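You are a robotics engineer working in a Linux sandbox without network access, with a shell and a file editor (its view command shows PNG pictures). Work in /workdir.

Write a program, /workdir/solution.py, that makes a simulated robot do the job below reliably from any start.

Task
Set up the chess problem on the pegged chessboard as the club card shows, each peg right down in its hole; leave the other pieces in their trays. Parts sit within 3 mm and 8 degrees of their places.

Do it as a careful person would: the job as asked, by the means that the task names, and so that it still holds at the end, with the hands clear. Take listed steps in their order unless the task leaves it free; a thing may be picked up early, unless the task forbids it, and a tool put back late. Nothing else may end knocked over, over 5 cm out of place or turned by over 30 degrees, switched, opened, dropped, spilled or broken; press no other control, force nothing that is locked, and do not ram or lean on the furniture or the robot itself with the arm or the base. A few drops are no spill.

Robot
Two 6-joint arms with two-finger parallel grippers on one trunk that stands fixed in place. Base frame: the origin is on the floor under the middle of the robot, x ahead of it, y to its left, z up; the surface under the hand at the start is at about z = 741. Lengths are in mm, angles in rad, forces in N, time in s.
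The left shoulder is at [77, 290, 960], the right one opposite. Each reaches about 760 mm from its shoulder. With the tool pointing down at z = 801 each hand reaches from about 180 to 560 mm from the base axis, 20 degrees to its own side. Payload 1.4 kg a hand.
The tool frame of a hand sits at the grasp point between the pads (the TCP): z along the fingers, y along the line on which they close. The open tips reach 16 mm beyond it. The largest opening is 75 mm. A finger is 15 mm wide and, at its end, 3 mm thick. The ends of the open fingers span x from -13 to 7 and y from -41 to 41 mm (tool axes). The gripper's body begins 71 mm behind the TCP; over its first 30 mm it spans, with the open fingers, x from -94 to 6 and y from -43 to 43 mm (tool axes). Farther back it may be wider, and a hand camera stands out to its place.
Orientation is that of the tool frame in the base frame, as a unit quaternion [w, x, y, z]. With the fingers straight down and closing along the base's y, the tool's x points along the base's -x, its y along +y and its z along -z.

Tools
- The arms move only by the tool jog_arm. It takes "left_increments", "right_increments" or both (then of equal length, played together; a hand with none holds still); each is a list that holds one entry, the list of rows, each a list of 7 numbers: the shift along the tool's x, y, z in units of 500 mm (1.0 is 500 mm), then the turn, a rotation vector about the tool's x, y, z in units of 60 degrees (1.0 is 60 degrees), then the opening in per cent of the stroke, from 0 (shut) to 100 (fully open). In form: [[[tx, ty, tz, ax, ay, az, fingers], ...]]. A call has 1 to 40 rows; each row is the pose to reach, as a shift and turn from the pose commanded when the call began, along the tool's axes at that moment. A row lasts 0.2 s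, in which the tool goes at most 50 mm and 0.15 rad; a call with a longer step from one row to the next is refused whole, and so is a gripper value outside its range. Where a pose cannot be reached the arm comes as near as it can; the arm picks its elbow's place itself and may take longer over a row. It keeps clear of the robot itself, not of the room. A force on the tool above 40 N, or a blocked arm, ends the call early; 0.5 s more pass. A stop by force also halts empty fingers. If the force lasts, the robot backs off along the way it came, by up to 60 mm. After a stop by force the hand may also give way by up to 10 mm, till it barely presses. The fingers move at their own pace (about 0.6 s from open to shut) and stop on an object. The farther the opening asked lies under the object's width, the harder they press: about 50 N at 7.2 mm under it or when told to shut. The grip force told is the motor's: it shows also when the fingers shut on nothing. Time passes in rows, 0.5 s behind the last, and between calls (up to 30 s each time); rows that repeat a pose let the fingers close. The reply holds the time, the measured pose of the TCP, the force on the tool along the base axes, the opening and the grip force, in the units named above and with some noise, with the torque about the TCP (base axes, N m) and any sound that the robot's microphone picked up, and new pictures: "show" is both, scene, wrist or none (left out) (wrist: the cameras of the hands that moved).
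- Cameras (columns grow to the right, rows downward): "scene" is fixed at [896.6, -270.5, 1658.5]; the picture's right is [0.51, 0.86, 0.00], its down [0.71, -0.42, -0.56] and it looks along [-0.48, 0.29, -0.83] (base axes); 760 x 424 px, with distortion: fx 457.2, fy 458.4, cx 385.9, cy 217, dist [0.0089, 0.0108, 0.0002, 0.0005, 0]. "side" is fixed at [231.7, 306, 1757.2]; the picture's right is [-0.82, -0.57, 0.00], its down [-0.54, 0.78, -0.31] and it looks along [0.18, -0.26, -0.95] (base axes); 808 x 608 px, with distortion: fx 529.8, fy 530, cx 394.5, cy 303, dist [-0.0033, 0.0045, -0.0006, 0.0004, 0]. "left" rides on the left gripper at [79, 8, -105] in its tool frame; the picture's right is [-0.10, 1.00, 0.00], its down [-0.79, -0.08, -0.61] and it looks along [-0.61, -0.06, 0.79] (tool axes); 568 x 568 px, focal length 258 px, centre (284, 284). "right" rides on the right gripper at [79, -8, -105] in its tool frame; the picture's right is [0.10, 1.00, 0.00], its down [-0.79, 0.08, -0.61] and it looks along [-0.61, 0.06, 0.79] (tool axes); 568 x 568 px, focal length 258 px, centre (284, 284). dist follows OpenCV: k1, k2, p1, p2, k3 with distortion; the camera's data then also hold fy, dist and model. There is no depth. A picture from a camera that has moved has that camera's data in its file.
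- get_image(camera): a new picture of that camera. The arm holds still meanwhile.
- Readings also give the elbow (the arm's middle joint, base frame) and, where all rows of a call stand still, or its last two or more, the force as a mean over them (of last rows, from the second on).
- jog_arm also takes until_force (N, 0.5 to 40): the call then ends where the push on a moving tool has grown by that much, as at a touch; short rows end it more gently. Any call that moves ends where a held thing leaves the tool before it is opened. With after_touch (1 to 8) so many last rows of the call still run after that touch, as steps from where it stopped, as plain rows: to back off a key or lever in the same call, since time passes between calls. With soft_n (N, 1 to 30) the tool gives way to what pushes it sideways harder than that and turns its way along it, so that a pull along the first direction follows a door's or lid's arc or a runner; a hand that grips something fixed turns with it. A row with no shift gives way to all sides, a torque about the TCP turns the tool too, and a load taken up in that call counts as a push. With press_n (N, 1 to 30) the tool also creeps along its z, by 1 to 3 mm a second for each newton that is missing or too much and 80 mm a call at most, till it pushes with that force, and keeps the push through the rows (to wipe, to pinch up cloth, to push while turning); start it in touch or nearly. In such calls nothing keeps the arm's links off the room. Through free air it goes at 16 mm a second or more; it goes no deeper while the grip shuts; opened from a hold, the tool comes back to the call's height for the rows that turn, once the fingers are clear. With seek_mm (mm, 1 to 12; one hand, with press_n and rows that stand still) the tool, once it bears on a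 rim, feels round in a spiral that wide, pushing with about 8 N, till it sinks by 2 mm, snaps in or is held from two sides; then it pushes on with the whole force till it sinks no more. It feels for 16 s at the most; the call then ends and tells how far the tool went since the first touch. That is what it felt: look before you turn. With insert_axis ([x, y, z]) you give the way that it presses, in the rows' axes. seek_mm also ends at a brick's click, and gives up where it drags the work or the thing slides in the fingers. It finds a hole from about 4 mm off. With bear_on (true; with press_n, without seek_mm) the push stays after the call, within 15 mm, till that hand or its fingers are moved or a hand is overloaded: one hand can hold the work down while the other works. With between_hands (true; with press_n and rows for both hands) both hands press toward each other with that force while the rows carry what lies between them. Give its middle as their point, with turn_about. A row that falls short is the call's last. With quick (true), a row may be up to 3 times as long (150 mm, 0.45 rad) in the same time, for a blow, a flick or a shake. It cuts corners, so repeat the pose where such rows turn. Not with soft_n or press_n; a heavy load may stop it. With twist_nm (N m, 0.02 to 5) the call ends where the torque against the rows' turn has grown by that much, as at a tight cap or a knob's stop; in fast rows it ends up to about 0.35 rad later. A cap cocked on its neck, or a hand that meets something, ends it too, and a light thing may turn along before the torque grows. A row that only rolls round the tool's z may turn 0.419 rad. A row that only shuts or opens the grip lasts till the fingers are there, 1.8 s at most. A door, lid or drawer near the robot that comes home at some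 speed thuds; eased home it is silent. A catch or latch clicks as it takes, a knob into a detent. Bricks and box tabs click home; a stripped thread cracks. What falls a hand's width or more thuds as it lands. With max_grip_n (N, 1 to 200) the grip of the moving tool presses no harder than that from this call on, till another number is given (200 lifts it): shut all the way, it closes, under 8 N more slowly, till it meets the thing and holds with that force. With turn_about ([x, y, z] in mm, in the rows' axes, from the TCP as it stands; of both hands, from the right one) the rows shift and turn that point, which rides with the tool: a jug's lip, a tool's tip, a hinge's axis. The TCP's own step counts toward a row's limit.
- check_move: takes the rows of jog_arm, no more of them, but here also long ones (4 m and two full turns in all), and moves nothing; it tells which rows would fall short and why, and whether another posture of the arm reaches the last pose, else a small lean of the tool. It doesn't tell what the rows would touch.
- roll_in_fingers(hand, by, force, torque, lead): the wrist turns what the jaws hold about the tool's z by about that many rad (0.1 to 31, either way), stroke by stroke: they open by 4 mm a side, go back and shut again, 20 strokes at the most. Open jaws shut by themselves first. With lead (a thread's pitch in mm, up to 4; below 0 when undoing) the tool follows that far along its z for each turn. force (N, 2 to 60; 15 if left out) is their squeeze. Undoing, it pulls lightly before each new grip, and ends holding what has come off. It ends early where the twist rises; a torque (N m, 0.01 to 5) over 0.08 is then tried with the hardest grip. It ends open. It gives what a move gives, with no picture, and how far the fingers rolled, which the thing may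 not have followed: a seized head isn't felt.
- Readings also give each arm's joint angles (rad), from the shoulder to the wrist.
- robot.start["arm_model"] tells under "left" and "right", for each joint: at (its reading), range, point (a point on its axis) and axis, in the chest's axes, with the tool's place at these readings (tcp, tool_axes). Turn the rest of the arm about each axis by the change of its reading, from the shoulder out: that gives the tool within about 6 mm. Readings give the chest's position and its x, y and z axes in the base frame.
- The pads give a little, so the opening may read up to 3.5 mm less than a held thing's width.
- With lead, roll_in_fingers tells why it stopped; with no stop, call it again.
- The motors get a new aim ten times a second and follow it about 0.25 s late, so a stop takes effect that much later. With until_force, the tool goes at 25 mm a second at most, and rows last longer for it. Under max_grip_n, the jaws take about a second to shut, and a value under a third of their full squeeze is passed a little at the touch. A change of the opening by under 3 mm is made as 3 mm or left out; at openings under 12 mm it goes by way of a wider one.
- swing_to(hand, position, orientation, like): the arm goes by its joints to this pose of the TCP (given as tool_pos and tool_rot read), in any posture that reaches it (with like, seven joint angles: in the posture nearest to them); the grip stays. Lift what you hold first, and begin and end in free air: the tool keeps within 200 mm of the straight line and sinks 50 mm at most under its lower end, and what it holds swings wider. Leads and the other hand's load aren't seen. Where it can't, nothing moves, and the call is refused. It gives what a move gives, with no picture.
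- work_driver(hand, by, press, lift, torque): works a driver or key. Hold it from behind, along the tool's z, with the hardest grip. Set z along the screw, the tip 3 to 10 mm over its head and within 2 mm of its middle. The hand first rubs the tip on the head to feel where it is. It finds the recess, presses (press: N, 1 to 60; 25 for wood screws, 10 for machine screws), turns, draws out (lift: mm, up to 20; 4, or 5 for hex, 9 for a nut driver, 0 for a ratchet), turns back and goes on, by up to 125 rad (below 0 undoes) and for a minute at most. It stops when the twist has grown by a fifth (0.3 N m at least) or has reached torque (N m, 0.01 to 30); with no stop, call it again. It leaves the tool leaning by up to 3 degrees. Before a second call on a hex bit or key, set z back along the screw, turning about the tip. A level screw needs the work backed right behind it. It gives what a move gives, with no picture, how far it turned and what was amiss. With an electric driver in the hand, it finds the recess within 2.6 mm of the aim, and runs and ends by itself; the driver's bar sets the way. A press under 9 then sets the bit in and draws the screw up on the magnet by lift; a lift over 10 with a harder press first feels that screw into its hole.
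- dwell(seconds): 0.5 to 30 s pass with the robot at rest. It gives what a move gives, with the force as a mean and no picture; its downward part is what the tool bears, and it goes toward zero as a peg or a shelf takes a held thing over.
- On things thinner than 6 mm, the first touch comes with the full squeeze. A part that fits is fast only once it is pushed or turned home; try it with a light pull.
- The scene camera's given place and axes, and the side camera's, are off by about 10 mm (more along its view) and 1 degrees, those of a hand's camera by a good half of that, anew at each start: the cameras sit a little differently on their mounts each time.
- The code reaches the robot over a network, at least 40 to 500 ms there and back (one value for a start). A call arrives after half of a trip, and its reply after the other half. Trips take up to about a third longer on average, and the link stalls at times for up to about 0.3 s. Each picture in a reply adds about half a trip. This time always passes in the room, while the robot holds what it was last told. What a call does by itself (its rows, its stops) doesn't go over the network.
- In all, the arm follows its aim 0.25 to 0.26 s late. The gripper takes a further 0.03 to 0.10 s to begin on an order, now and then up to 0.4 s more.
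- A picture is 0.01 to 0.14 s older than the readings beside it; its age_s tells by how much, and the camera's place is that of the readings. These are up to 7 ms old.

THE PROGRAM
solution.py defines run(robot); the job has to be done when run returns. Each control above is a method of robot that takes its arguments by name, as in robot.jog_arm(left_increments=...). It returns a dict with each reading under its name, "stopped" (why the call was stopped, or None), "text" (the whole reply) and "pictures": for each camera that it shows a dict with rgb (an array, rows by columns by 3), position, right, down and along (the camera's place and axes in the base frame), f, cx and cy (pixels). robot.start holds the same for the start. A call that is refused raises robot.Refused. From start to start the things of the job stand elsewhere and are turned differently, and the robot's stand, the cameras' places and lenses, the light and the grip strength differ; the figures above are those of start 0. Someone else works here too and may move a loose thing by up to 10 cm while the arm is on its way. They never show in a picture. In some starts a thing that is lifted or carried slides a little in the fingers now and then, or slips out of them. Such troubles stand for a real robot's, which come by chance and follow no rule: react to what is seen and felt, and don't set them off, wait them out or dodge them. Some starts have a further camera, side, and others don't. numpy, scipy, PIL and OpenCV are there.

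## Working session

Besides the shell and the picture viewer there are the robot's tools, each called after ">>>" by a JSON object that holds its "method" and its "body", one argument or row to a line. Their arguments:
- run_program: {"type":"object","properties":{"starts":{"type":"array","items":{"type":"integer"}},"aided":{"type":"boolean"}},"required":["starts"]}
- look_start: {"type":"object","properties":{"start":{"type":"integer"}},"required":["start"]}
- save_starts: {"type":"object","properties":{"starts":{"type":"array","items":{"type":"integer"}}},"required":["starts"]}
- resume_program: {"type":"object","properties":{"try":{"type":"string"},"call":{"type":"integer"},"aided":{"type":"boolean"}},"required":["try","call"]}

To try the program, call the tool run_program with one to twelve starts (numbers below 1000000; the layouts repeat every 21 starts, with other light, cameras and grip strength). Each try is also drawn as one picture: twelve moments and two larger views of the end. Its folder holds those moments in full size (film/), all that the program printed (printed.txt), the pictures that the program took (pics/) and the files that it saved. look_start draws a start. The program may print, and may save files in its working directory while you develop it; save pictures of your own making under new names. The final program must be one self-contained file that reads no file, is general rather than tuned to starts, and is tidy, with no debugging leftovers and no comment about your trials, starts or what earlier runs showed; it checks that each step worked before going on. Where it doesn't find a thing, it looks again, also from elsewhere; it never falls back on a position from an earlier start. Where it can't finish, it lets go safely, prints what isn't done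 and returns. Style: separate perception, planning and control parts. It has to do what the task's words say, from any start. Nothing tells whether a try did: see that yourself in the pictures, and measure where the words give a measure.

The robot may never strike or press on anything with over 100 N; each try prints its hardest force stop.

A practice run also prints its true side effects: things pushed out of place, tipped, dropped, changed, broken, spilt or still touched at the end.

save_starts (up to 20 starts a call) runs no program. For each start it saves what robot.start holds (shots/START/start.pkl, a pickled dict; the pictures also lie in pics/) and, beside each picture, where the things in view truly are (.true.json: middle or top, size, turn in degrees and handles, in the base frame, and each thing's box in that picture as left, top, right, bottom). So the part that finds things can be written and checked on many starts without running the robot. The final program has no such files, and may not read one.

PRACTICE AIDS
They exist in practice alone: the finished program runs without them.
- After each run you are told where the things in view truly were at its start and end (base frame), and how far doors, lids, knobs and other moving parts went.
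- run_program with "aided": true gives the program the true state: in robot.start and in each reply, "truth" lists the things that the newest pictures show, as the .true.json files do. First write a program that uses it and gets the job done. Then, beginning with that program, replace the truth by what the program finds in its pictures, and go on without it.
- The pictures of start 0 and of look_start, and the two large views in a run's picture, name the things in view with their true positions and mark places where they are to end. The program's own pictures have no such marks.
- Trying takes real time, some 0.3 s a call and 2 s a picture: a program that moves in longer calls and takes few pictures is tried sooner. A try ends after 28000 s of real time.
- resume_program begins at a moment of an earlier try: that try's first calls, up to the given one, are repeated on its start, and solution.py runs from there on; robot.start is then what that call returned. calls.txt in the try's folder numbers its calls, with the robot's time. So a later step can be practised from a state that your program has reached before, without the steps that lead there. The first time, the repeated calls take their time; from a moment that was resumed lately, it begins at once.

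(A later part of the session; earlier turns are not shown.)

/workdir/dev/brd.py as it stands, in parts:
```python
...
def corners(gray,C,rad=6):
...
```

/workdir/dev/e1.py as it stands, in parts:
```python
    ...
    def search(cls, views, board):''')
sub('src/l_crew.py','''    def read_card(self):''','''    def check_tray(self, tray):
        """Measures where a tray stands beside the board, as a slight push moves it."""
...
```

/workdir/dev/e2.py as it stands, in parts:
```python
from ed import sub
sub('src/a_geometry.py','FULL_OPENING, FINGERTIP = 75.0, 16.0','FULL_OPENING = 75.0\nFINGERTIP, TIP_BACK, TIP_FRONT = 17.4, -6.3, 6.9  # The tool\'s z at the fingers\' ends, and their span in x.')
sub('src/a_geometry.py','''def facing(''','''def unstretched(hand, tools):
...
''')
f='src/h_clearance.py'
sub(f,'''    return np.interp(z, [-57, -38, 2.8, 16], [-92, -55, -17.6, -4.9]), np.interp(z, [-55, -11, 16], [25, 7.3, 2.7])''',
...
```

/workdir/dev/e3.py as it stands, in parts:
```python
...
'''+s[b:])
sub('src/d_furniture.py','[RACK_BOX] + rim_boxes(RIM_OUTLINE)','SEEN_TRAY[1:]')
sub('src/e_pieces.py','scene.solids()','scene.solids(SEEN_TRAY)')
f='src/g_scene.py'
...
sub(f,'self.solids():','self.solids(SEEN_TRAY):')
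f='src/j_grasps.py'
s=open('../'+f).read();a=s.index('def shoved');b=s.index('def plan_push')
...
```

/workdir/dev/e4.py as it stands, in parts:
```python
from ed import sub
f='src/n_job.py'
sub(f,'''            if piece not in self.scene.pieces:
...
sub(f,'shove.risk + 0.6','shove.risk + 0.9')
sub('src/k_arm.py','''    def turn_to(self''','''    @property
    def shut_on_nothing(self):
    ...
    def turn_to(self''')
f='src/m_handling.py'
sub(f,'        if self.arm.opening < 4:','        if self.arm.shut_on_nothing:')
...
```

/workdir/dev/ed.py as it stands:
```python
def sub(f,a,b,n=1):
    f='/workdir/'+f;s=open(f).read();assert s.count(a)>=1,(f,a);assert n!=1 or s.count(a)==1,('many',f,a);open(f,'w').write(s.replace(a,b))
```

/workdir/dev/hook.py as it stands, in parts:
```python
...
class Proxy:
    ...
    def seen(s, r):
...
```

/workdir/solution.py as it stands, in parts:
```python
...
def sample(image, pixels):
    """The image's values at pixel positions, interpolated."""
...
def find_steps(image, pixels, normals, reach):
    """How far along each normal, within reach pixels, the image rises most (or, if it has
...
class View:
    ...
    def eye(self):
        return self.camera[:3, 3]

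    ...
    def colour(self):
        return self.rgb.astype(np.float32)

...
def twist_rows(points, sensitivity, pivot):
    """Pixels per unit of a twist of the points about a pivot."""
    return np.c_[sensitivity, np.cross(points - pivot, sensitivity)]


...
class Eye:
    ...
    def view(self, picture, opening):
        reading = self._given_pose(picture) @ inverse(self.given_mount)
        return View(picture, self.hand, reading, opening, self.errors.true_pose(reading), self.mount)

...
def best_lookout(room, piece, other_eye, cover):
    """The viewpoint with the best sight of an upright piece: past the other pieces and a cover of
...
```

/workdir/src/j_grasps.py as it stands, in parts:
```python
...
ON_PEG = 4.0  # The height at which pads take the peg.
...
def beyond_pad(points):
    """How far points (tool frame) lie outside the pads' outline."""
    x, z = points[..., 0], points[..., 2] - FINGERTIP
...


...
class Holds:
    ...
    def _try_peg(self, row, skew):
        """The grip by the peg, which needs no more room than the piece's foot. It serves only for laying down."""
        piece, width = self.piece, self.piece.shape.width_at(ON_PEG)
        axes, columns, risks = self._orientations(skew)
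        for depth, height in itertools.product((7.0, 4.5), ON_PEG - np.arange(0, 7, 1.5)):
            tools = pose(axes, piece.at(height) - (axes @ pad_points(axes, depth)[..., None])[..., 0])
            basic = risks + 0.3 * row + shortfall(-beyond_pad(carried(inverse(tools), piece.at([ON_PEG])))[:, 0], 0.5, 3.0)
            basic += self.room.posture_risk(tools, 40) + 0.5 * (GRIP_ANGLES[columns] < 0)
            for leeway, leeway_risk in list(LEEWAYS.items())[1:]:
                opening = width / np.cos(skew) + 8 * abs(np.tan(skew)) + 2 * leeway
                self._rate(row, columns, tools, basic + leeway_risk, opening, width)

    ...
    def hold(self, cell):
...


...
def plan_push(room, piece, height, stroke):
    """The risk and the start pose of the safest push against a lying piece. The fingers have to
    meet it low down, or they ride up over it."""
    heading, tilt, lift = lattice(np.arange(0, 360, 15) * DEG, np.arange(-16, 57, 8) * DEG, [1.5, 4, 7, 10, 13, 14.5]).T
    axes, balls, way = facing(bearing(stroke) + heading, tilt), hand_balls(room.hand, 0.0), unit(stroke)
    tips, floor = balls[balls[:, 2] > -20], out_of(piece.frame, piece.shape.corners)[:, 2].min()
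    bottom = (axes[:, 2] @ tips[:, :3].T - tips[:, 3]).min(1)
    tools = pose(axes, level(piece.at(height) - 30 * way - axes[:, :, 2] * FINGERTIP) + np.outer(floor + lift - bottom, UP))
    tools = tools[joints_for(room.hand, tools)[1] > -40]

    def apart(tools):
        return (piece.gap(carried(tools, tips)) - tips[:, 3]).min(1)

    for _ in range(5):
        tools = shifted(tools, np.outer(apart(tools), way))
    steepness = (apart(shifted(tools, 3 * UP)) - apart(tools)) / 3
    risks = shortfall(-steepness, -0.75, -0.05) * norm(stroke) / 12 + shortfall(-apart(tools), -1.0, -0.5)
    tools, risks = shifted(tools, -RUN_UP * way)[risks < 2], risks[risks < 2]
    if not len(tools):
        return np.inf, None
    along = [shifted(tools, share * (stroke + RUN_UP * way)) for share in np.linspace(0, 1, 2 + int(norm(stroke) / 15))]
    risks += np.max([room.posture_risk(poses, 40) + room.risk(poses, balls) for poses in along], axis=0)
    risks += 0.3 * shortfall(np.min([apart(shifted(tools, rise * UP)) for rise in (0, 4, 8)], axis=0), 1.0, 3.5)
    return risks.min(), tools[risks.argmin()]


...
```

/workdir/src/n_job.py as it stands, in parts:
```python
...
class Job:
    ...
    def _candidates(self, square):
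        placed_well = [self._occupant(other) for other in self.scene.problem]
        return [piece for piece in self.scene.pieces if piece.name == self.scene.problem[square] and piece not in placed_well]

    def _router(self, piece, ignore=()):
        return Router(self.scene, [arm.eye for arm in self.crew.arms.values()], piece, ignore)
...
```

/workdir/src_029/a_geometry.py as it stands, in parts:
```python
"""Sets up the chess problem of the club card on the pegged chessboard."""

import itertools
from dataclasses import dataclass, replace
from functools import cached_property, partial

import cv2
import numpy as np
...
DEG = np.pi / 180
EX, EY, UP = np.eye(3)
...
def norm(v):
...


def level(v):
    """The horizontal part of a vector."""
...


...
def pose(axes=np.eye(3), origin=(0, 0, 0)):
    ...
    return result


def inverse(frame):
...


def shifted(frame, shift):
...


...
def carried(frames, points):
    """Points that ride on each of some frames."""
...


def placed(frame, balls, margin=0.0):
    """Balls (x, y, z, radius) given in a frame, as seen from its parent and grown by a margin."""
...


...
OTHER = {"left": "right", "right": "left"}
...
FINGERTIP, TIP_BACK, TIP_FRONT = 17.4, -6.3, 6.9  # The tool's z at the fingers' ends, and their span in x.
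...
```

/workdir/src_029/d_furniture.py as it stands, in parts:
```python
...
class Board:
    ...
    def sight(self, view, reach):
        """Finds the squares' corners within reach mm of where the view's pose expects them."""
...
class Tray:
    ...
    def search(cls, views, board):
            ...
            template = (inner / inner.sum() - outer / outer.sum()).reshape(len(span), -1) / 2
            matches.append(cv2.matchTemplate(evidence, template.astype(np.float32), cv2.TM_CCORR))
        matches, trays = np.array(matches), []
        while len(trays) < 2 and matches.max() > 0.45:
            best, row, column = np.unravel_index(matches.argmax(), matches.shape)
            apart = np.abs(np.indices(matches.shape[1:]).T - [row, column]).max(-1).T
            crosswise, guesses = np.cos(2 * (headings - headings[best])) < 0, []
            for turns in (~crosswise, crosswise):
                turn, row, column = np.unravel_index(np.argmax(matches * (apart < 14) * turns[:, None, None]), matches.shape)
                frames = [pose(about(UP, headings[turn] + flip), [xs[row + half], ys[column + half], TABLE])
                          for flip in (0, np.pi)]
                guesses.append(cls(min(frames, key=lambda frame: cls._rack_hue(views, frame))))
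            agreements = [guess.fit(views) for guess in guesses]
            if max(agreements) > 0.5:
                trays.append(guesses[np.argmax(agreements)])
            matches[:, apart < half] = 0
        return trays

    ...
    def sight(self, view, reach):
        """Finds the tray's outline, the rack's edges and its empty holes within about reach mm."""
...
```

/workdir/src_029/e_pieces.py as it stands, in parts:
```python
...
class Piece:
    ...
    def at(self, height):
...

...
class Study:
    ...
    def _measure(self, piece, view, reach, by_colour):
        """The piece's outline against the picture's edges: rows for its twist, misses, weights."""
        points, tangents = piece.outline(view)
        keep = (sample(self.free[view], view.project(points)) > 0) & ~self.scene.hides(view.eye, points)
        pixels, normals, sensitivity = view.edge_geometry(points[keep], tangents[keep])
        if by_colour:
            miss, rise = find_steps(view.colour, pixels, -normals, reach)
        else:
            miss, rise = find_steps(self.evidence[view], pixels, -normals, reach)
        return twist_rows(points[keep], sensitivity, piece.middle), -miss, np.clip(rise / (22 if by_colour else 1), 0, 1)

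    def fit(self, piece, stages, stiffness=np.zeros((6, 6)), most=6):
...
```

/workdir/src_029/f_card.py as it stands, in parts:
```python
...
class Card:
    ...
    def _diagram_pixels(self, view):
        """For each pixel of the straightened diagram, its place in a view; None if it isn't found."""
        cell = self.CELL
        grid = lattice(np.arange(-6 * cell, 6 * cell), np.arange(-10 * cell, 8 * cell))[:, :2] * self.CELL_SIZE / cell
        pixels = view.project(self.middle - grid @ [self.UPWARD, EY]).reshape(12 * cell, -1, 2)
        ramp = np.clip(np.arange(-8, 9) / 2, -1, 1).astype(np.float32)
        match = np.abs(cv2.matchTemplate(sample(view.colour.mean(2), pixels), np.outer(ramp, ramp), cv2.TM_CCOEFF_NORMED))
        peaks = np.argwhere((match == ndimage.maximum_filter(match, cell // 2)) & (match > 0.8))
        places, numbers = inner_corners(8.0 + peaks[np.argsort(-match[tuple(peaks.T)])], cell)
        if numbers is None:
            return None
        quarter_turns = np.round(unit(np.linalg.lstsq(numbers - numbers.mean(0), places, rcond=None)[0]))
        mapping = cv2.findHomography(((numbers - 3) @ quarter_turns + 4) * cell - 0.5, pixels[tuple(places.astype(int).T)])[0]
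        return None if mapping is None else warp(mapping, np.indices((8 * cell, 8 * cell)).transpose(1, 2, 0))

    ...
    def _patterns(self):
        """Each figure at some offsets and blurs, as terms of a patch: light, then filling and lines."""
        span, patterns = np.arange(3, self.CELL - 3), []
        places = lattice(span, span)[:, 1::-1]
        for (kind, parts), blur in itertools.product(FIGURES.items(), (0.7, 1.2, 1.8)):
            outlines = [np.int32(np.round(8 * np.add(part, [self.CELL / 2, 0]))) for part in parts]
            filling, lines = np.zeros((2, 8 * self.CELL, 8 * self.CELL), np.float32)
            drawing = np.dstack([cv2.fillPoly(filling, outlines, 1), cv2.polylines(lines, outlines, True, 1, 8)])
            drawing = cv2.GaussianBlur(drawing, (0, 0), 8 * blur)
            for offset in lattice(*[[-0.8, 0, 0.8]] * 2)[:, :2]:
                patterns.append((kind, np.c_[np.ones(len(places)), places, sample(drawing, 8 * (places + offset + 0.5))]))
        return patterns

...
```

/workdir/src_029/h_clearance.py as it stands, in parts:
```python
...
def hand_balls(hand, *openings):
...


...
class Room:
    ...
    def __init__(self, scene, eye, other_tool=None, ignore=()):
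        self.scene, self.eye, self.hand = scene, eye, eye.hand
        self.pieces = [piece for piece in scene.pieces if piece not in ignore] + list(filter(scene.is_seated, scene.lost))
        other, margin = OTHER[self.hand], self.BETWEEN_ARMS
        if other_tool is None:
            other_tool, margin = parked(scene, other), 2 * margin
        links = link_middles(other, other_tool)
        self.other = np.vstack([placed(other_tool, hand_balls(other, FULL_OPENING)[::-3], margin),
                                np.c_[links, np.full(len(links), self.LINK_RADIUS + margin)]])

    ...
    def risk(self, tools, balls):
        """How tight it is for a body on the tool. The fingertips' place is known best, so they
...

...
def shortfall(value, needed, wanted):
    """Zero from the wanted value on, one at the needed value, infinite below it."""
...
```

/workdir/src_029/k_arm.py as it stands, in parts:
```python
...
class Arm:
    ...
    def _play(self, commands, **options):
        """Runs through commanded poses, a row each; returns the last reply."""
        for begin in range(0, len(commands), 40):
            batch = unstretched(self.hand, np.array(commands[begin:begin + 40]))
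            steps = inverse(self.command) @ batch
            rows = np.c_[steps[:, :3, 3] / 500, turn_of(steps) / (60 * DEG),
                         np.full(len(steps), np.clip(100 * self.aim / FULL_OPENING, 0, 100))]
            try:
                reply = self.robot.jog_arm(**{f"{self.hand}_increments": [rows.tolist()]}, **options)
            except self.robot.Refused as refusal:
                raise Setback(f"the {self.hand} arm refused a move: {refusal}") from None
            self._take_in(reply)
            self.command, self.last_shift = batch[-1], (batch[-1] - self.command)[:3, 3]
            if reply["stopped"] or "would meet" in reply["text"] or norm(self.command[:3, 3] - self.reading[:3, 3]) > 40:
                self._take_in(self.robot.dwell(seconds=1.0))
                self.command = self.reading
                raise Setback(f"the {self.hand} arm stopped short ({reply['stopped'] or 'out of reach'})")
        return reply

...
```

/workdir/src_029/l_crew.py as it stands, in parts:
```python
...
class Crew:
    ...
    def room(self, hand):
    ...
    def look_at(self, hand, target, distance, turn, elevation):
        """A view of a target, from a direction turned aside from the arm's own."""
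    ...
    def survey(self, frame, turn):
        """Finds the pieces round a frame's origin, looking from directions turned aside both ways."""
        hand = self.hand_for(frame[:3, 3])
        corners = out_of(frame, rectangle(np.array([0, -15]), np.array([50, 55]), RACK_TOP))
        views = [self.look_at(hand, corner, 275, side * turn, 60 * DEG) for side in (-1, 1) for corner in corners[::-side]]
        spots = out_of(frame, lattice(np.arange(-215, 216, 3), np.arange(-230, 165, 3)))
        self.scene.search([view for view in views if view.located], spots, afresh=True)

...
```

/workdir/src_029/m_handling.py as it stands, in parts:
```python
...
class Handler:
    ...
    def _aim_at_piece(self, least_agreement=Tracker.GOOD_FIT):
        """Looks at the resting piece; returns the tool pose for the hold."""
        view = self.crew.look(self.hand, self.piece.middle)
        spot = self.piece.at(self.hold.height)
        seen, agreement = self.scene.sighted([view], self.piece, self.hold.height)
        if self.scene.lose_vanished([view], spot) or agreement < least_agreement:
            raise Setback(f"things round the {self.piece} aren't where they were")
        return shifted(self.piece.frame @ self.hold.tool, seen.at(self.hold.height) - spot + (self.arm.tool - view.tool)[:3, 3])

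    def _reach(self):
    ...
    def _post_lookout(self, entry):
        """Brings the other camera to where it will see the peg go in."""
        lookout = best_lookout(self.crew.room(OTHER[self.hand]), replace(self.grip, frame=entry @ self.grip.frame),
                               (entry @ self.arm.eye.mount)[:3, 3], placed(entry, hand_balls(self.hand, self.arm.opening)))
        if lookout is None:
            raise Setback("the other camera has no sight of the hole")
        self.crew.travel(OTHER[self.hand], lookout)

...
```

```bash
cd /workdir/dev && python - <<'P'
from ed import sub
sub('src/d_furniture.py','''                turn, row, column = np.unravel_index(np.argmax(matches * (apart < 14) * turns[:, None, None]), matches.shape)
''','''                nearby = matches * (apart < 14) * turns[:, None, None]
                turn, row, column = np.unravel_index(nearby.argmax(), nearby.shape)
''')
sub('src/e_pieces.py','''        if by_colour:
            miss, rise = find_steps(view.colour, pixels, -normals, reach)
        else:
            miss, rise = find_steps(self.evidence[view], pixels, -normals, reach)
        return twist_rows(points[keep], sensitivity, piece.middle), -miss, np.clip(rise / (22 if by_colour else 1), 0, 1)
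''','''        image, full_rise = (view.colour, 22) if by_colour else (self.evidence[view], 1)
        miss, rise = find_steps(image, pixels, -normals, reach)
        return twist_rows(points[keep], sensitivity, piece.middle), -miss, np.clip(rise / full_rise, 0, 1)
''')
sub('src/f_card.py','''        match = np.abs(cv2.matchTemplate(sample(view.colour.mean(2), pixels), np.outer(ramp, ramp), cv2.TM_CCOEFF_NORMED))
''','''        image = sample(view.colour.mean(2), pixels)
        match = np.abs(cv2.matchTemplate(image, np.outer(ramp, ramp), cv2.TM_CCOEFF_NORMED))
''')
sub('src/f_card.py','''        mapping = cv2.findHomography(((numbers - 3) @ quarter_turns + 4) * cell - 0.5, pixels[tuple(places.astype(int).T)])[0]
''','''        corners = ((numbers - 3) @ quarter_turns + 4) * cell - 0.5
        mapping = cv2.findHomography(corners, pixels[tuple(places.astype(int).T)])[0]
''')
sub('src/f_card.py','''                patterns.append((kind, np.c_[np.ones(len(places)), places, sample(drawing, 8 * (places + offset + 0.5))]))
''','''                figure = sample(drawing, 8 * (places + offset + 0.5))
                patterns.append((kind, np.c_[np.ones(len(places)), places, figure]))
''')
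sub('src/h_clearance.py','''        self.pieces = [piece for piece in scene.pieces if piece not in ignore] + list(filter(scene.is_seated, scene.lost))
''','''        self.pieces = [piece for piece in scene.pieces if piece not in ignore]
        self.pieces += filter(scene.is_seated, scene.lost)
''')
sub('src/j_grasps.py','''            basic = risks + 0.3 * row + shortfall(-beyond_pad(carried(inverse(tools), piece.at([ON_PEG])))[:, 0], 0.5, 3.0)
''','''            within_pad = -beyond_pad(carried(inverse(tools), piece.at([ON_PEG])))[:, 0]
            basic = risks + 0.3 * row + shortfall(within_pad, 0.5, 3.0)
''')
sub('src/j_grasps.py','''    tools = pose(axes, level(piece.at(height) - 30 * way - axes[:, :, 2] * FINGERTIP) + np.outer(floor + lift - bottom, UP))
''','''    behind = level(piece.at(height) - 30 * way - axes[:, :, 2] * FINGERTIP)
    tools = pose(axes, behind + np.outer(floor + lift - bottom, UP))
''')
sub('src/k_arm.py','''            if reply["stopped"] or "would meet" in reply["text"] or norm(self.command[:3, 3] - self.reading[:3, 3]) > 40:
''','''            lag = norm(self.command[:3, 3] - self.reading[:3, 3])
            if reply["stopped"] or "would meet" in reply["text"] or lag > 40:
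''')
sub('src/l_crew.py','''        views = [self.look_at(hand, corner, 275, side * turn, 60 * DEG) for side in (-1, 1) for corner in corners[::-side]]
''','''        views = [self.look_at(hand, corner, 275, side * turn, 60 * DEG)
                 for side in (-1, 1) for corner in corners[::-side]]
''')
sub('src/m_handling.py','''        return shifted(self.piece.frame @ self.hold.tool, seen.at(self.hold.height) - spot + (self.arm.tool - view.tool)[:3, 3])
''','''        correction = seen.at(self.hold.height) - spot + (self.arm.tool - view.tool)[:3, 3]
        return shifted(self.piece.frame @ self.hold.tool, correction)
''')
sub('src/m_handling.py','''        lookout = best_lookout(self.crew.room(OTHER[self.hand]), replace(self.grip, frame=entry @ self.grip.frame),
                               (entry @ self.arm.eye.mount)[:3, 3], placed(entry, hand_balls(self.hand, self.arm.opening)))
''','''        entering = replace(self.grip, frame=entry @ self.grip.frame)
        lookout = best_lookout(self.crew.room(OTHER[self.hand]), entering, (entry @ self.arm.eye.mount)[:3, 3],
                               placed(entry, hand_balls(self.hand, self.arm.opening)))
''')
sub('src/n_job.py','''        return [piece for piece in self.scene.pieces if piece.name == self.scene.problem[square] and piece not in placed_well]
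''','''        return [piece for piece in self.scene.pieces
                if piece.name == self.scene.problem[square] and piece not in placed_well]
''')
sub('src/a_geometry.py','''"""Sets up the chess problem of the club card on the pegged chessboard."""
''','''"""Sets up the chess problem of the club card on the pegged chessboard.

Perception finds the board, the trays, the card's diagram and the pieces in the pictures of the
hand cameras, and tells from the same pictures where each hand truly is. Planning chooses paths,
grips and stops by their risk. Control carries them out and checks each step by sight.
"""
''')
P
cd ..; ./build.sh; awk 'length>120' solution.py | wc -l; grep -n '#' solution.py | grep -v '# ====' | cut -c1-200
```

```text
2951 lines
0
21:# Geometry. Poses are 4 x 4 matrices in the base frame; lengths in mm, angles in rad.
126:# The robot's build. The right arm is the mirror image of the left one.
132:JOINT_RANGE = np.array([[-2.583, 3.019], [-1.536, 2.059], [0.035, 2.65],  # Folded more, the arm meets itself.
142:FINGERTIP, TIP_BACK, TIP_FRONT = 17.4, -6.3, 6.9  # The tool's z at the fingers' ends, and their span in x.
143:TRUNK_EDGE = np.array([160.0, 890.0])  # x and z of the upper front edge of the bar that carries the arms.
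211:# The open left gripper's outline as its camera sees it (tool frame), how each corner follows
212:# the opening, and the corners at which a sharp edge to the next one begins.
229:# The things of the job. The frames of board and trays lie on the table, under their middles.
232:TABLE = 741.0  # All heights count from the table; what it differs from this goes into the arms' errors.
236:RIM_OUTLINE = 9.0  # The height at which the outline of the rounded rim is seen.
347:# Perception: pictures, and where the hand cameras truly are.
389:        self.located = []  # The landmarks by which the pose is known.
600:# Perception: the board and the trays.
929:# Perception: the pieces.
933:# What speaks for a piece in front of each of these: being brighter, bluer, greener; and a bias.
997:    agreement: float = 1.0  # The share of its outline that was seen.
1241:    # How far a piece may be from where it is expected: along, then about three axes.
1324:# Perception: the club card, which leans behind the board.
1332:# The parts of the printed chess figures: x from a square's middle, y from its top, 32 to a square.
1351:    MIDDLE = np.array([275.0, 0.0, 133.0])  # Roughly, from the board's frame along the base's axes.
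1353:    CELL, CELL_SIZE = 32, 34.0  # A square of the diagram, in pixels of the straightened picture and in mm.
1354:    BLANK = 0.035  # An empty square's brightness varies by less than this share.
1427:# Perception: all that is known of the table.
1463:        self.problem = {}  # For each square of the card, its piece's colour and kind.
1468:        self.lost = []  # Pieces that are no longer where they were last seen.
1469:        self.failed_poses = []  # Tool poses at which something went wrong.
1585:# Planning: room for the hand. Bodies are lists of balls (x, y, z, radius).
1754:# Planning: ways and viewpoints.
1757:OVER_ANY_PIECE = 105.0  # The TCP's height at which the fingers clear even a piece not yet seen.
1848:# Planning: grips, and the stops of a piece on its way to its square.
1849:#
1850:# A grip is known by its height on the piece and by its angle: the tool's tilt at which the
1851:# held piece is upright. Far squares are reached only with a large tilt, and a lying piece
1852:# can seldom be taken at such an angle. So it may have to be stood in a spare hole and
1853:# gripped anew there, and before that to be laid down on the table another way round.
1859:GRIP_DEPTHS = {12.0: 0.0, 8.0: 0.03, 6.0: 0.1, 4.5: 0.3, 3.5: 0.7}  # From the fingertips, with their risks.
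1860:LEEWAYS = {9.0: 0.0, 6.0: 0.15, 3.5: 0.5, 2.0: 1.0}  # Between each open pad and the piece, with their risks.
1861:ON_PEG = 4.0  # The height at which pads take the peg.
1863:RUN_UP = 5.0  # From the fingers to the piece as a push begins.
1903:    tool: np.ndarray  # In the piece's frame.
2173:# Planning: putting down a held piece. `grip` is the piece as it lies in the tool's frame.
2226:# Control: one arm.
2326:            gain = np.where(miss * self.last_shift > 0, 0.85, 0.6)  # The arm overshoots on turning back.
2341:# Control: looking around.
2350:        self.surprises = 0  # How often the board or a tray wasn't seen where it was expected.
2505:# Control: handling a piece.
2516:        self.goal = piece.frame @ hold.tool  # The tool pose that is being worked toward.
2517:        self.grip = None  # While the piece is held: the piece as it lies in the tool's frame.
2771:# Control: the job.
2777:    MOST_STEPS = 12  # For one square.
```

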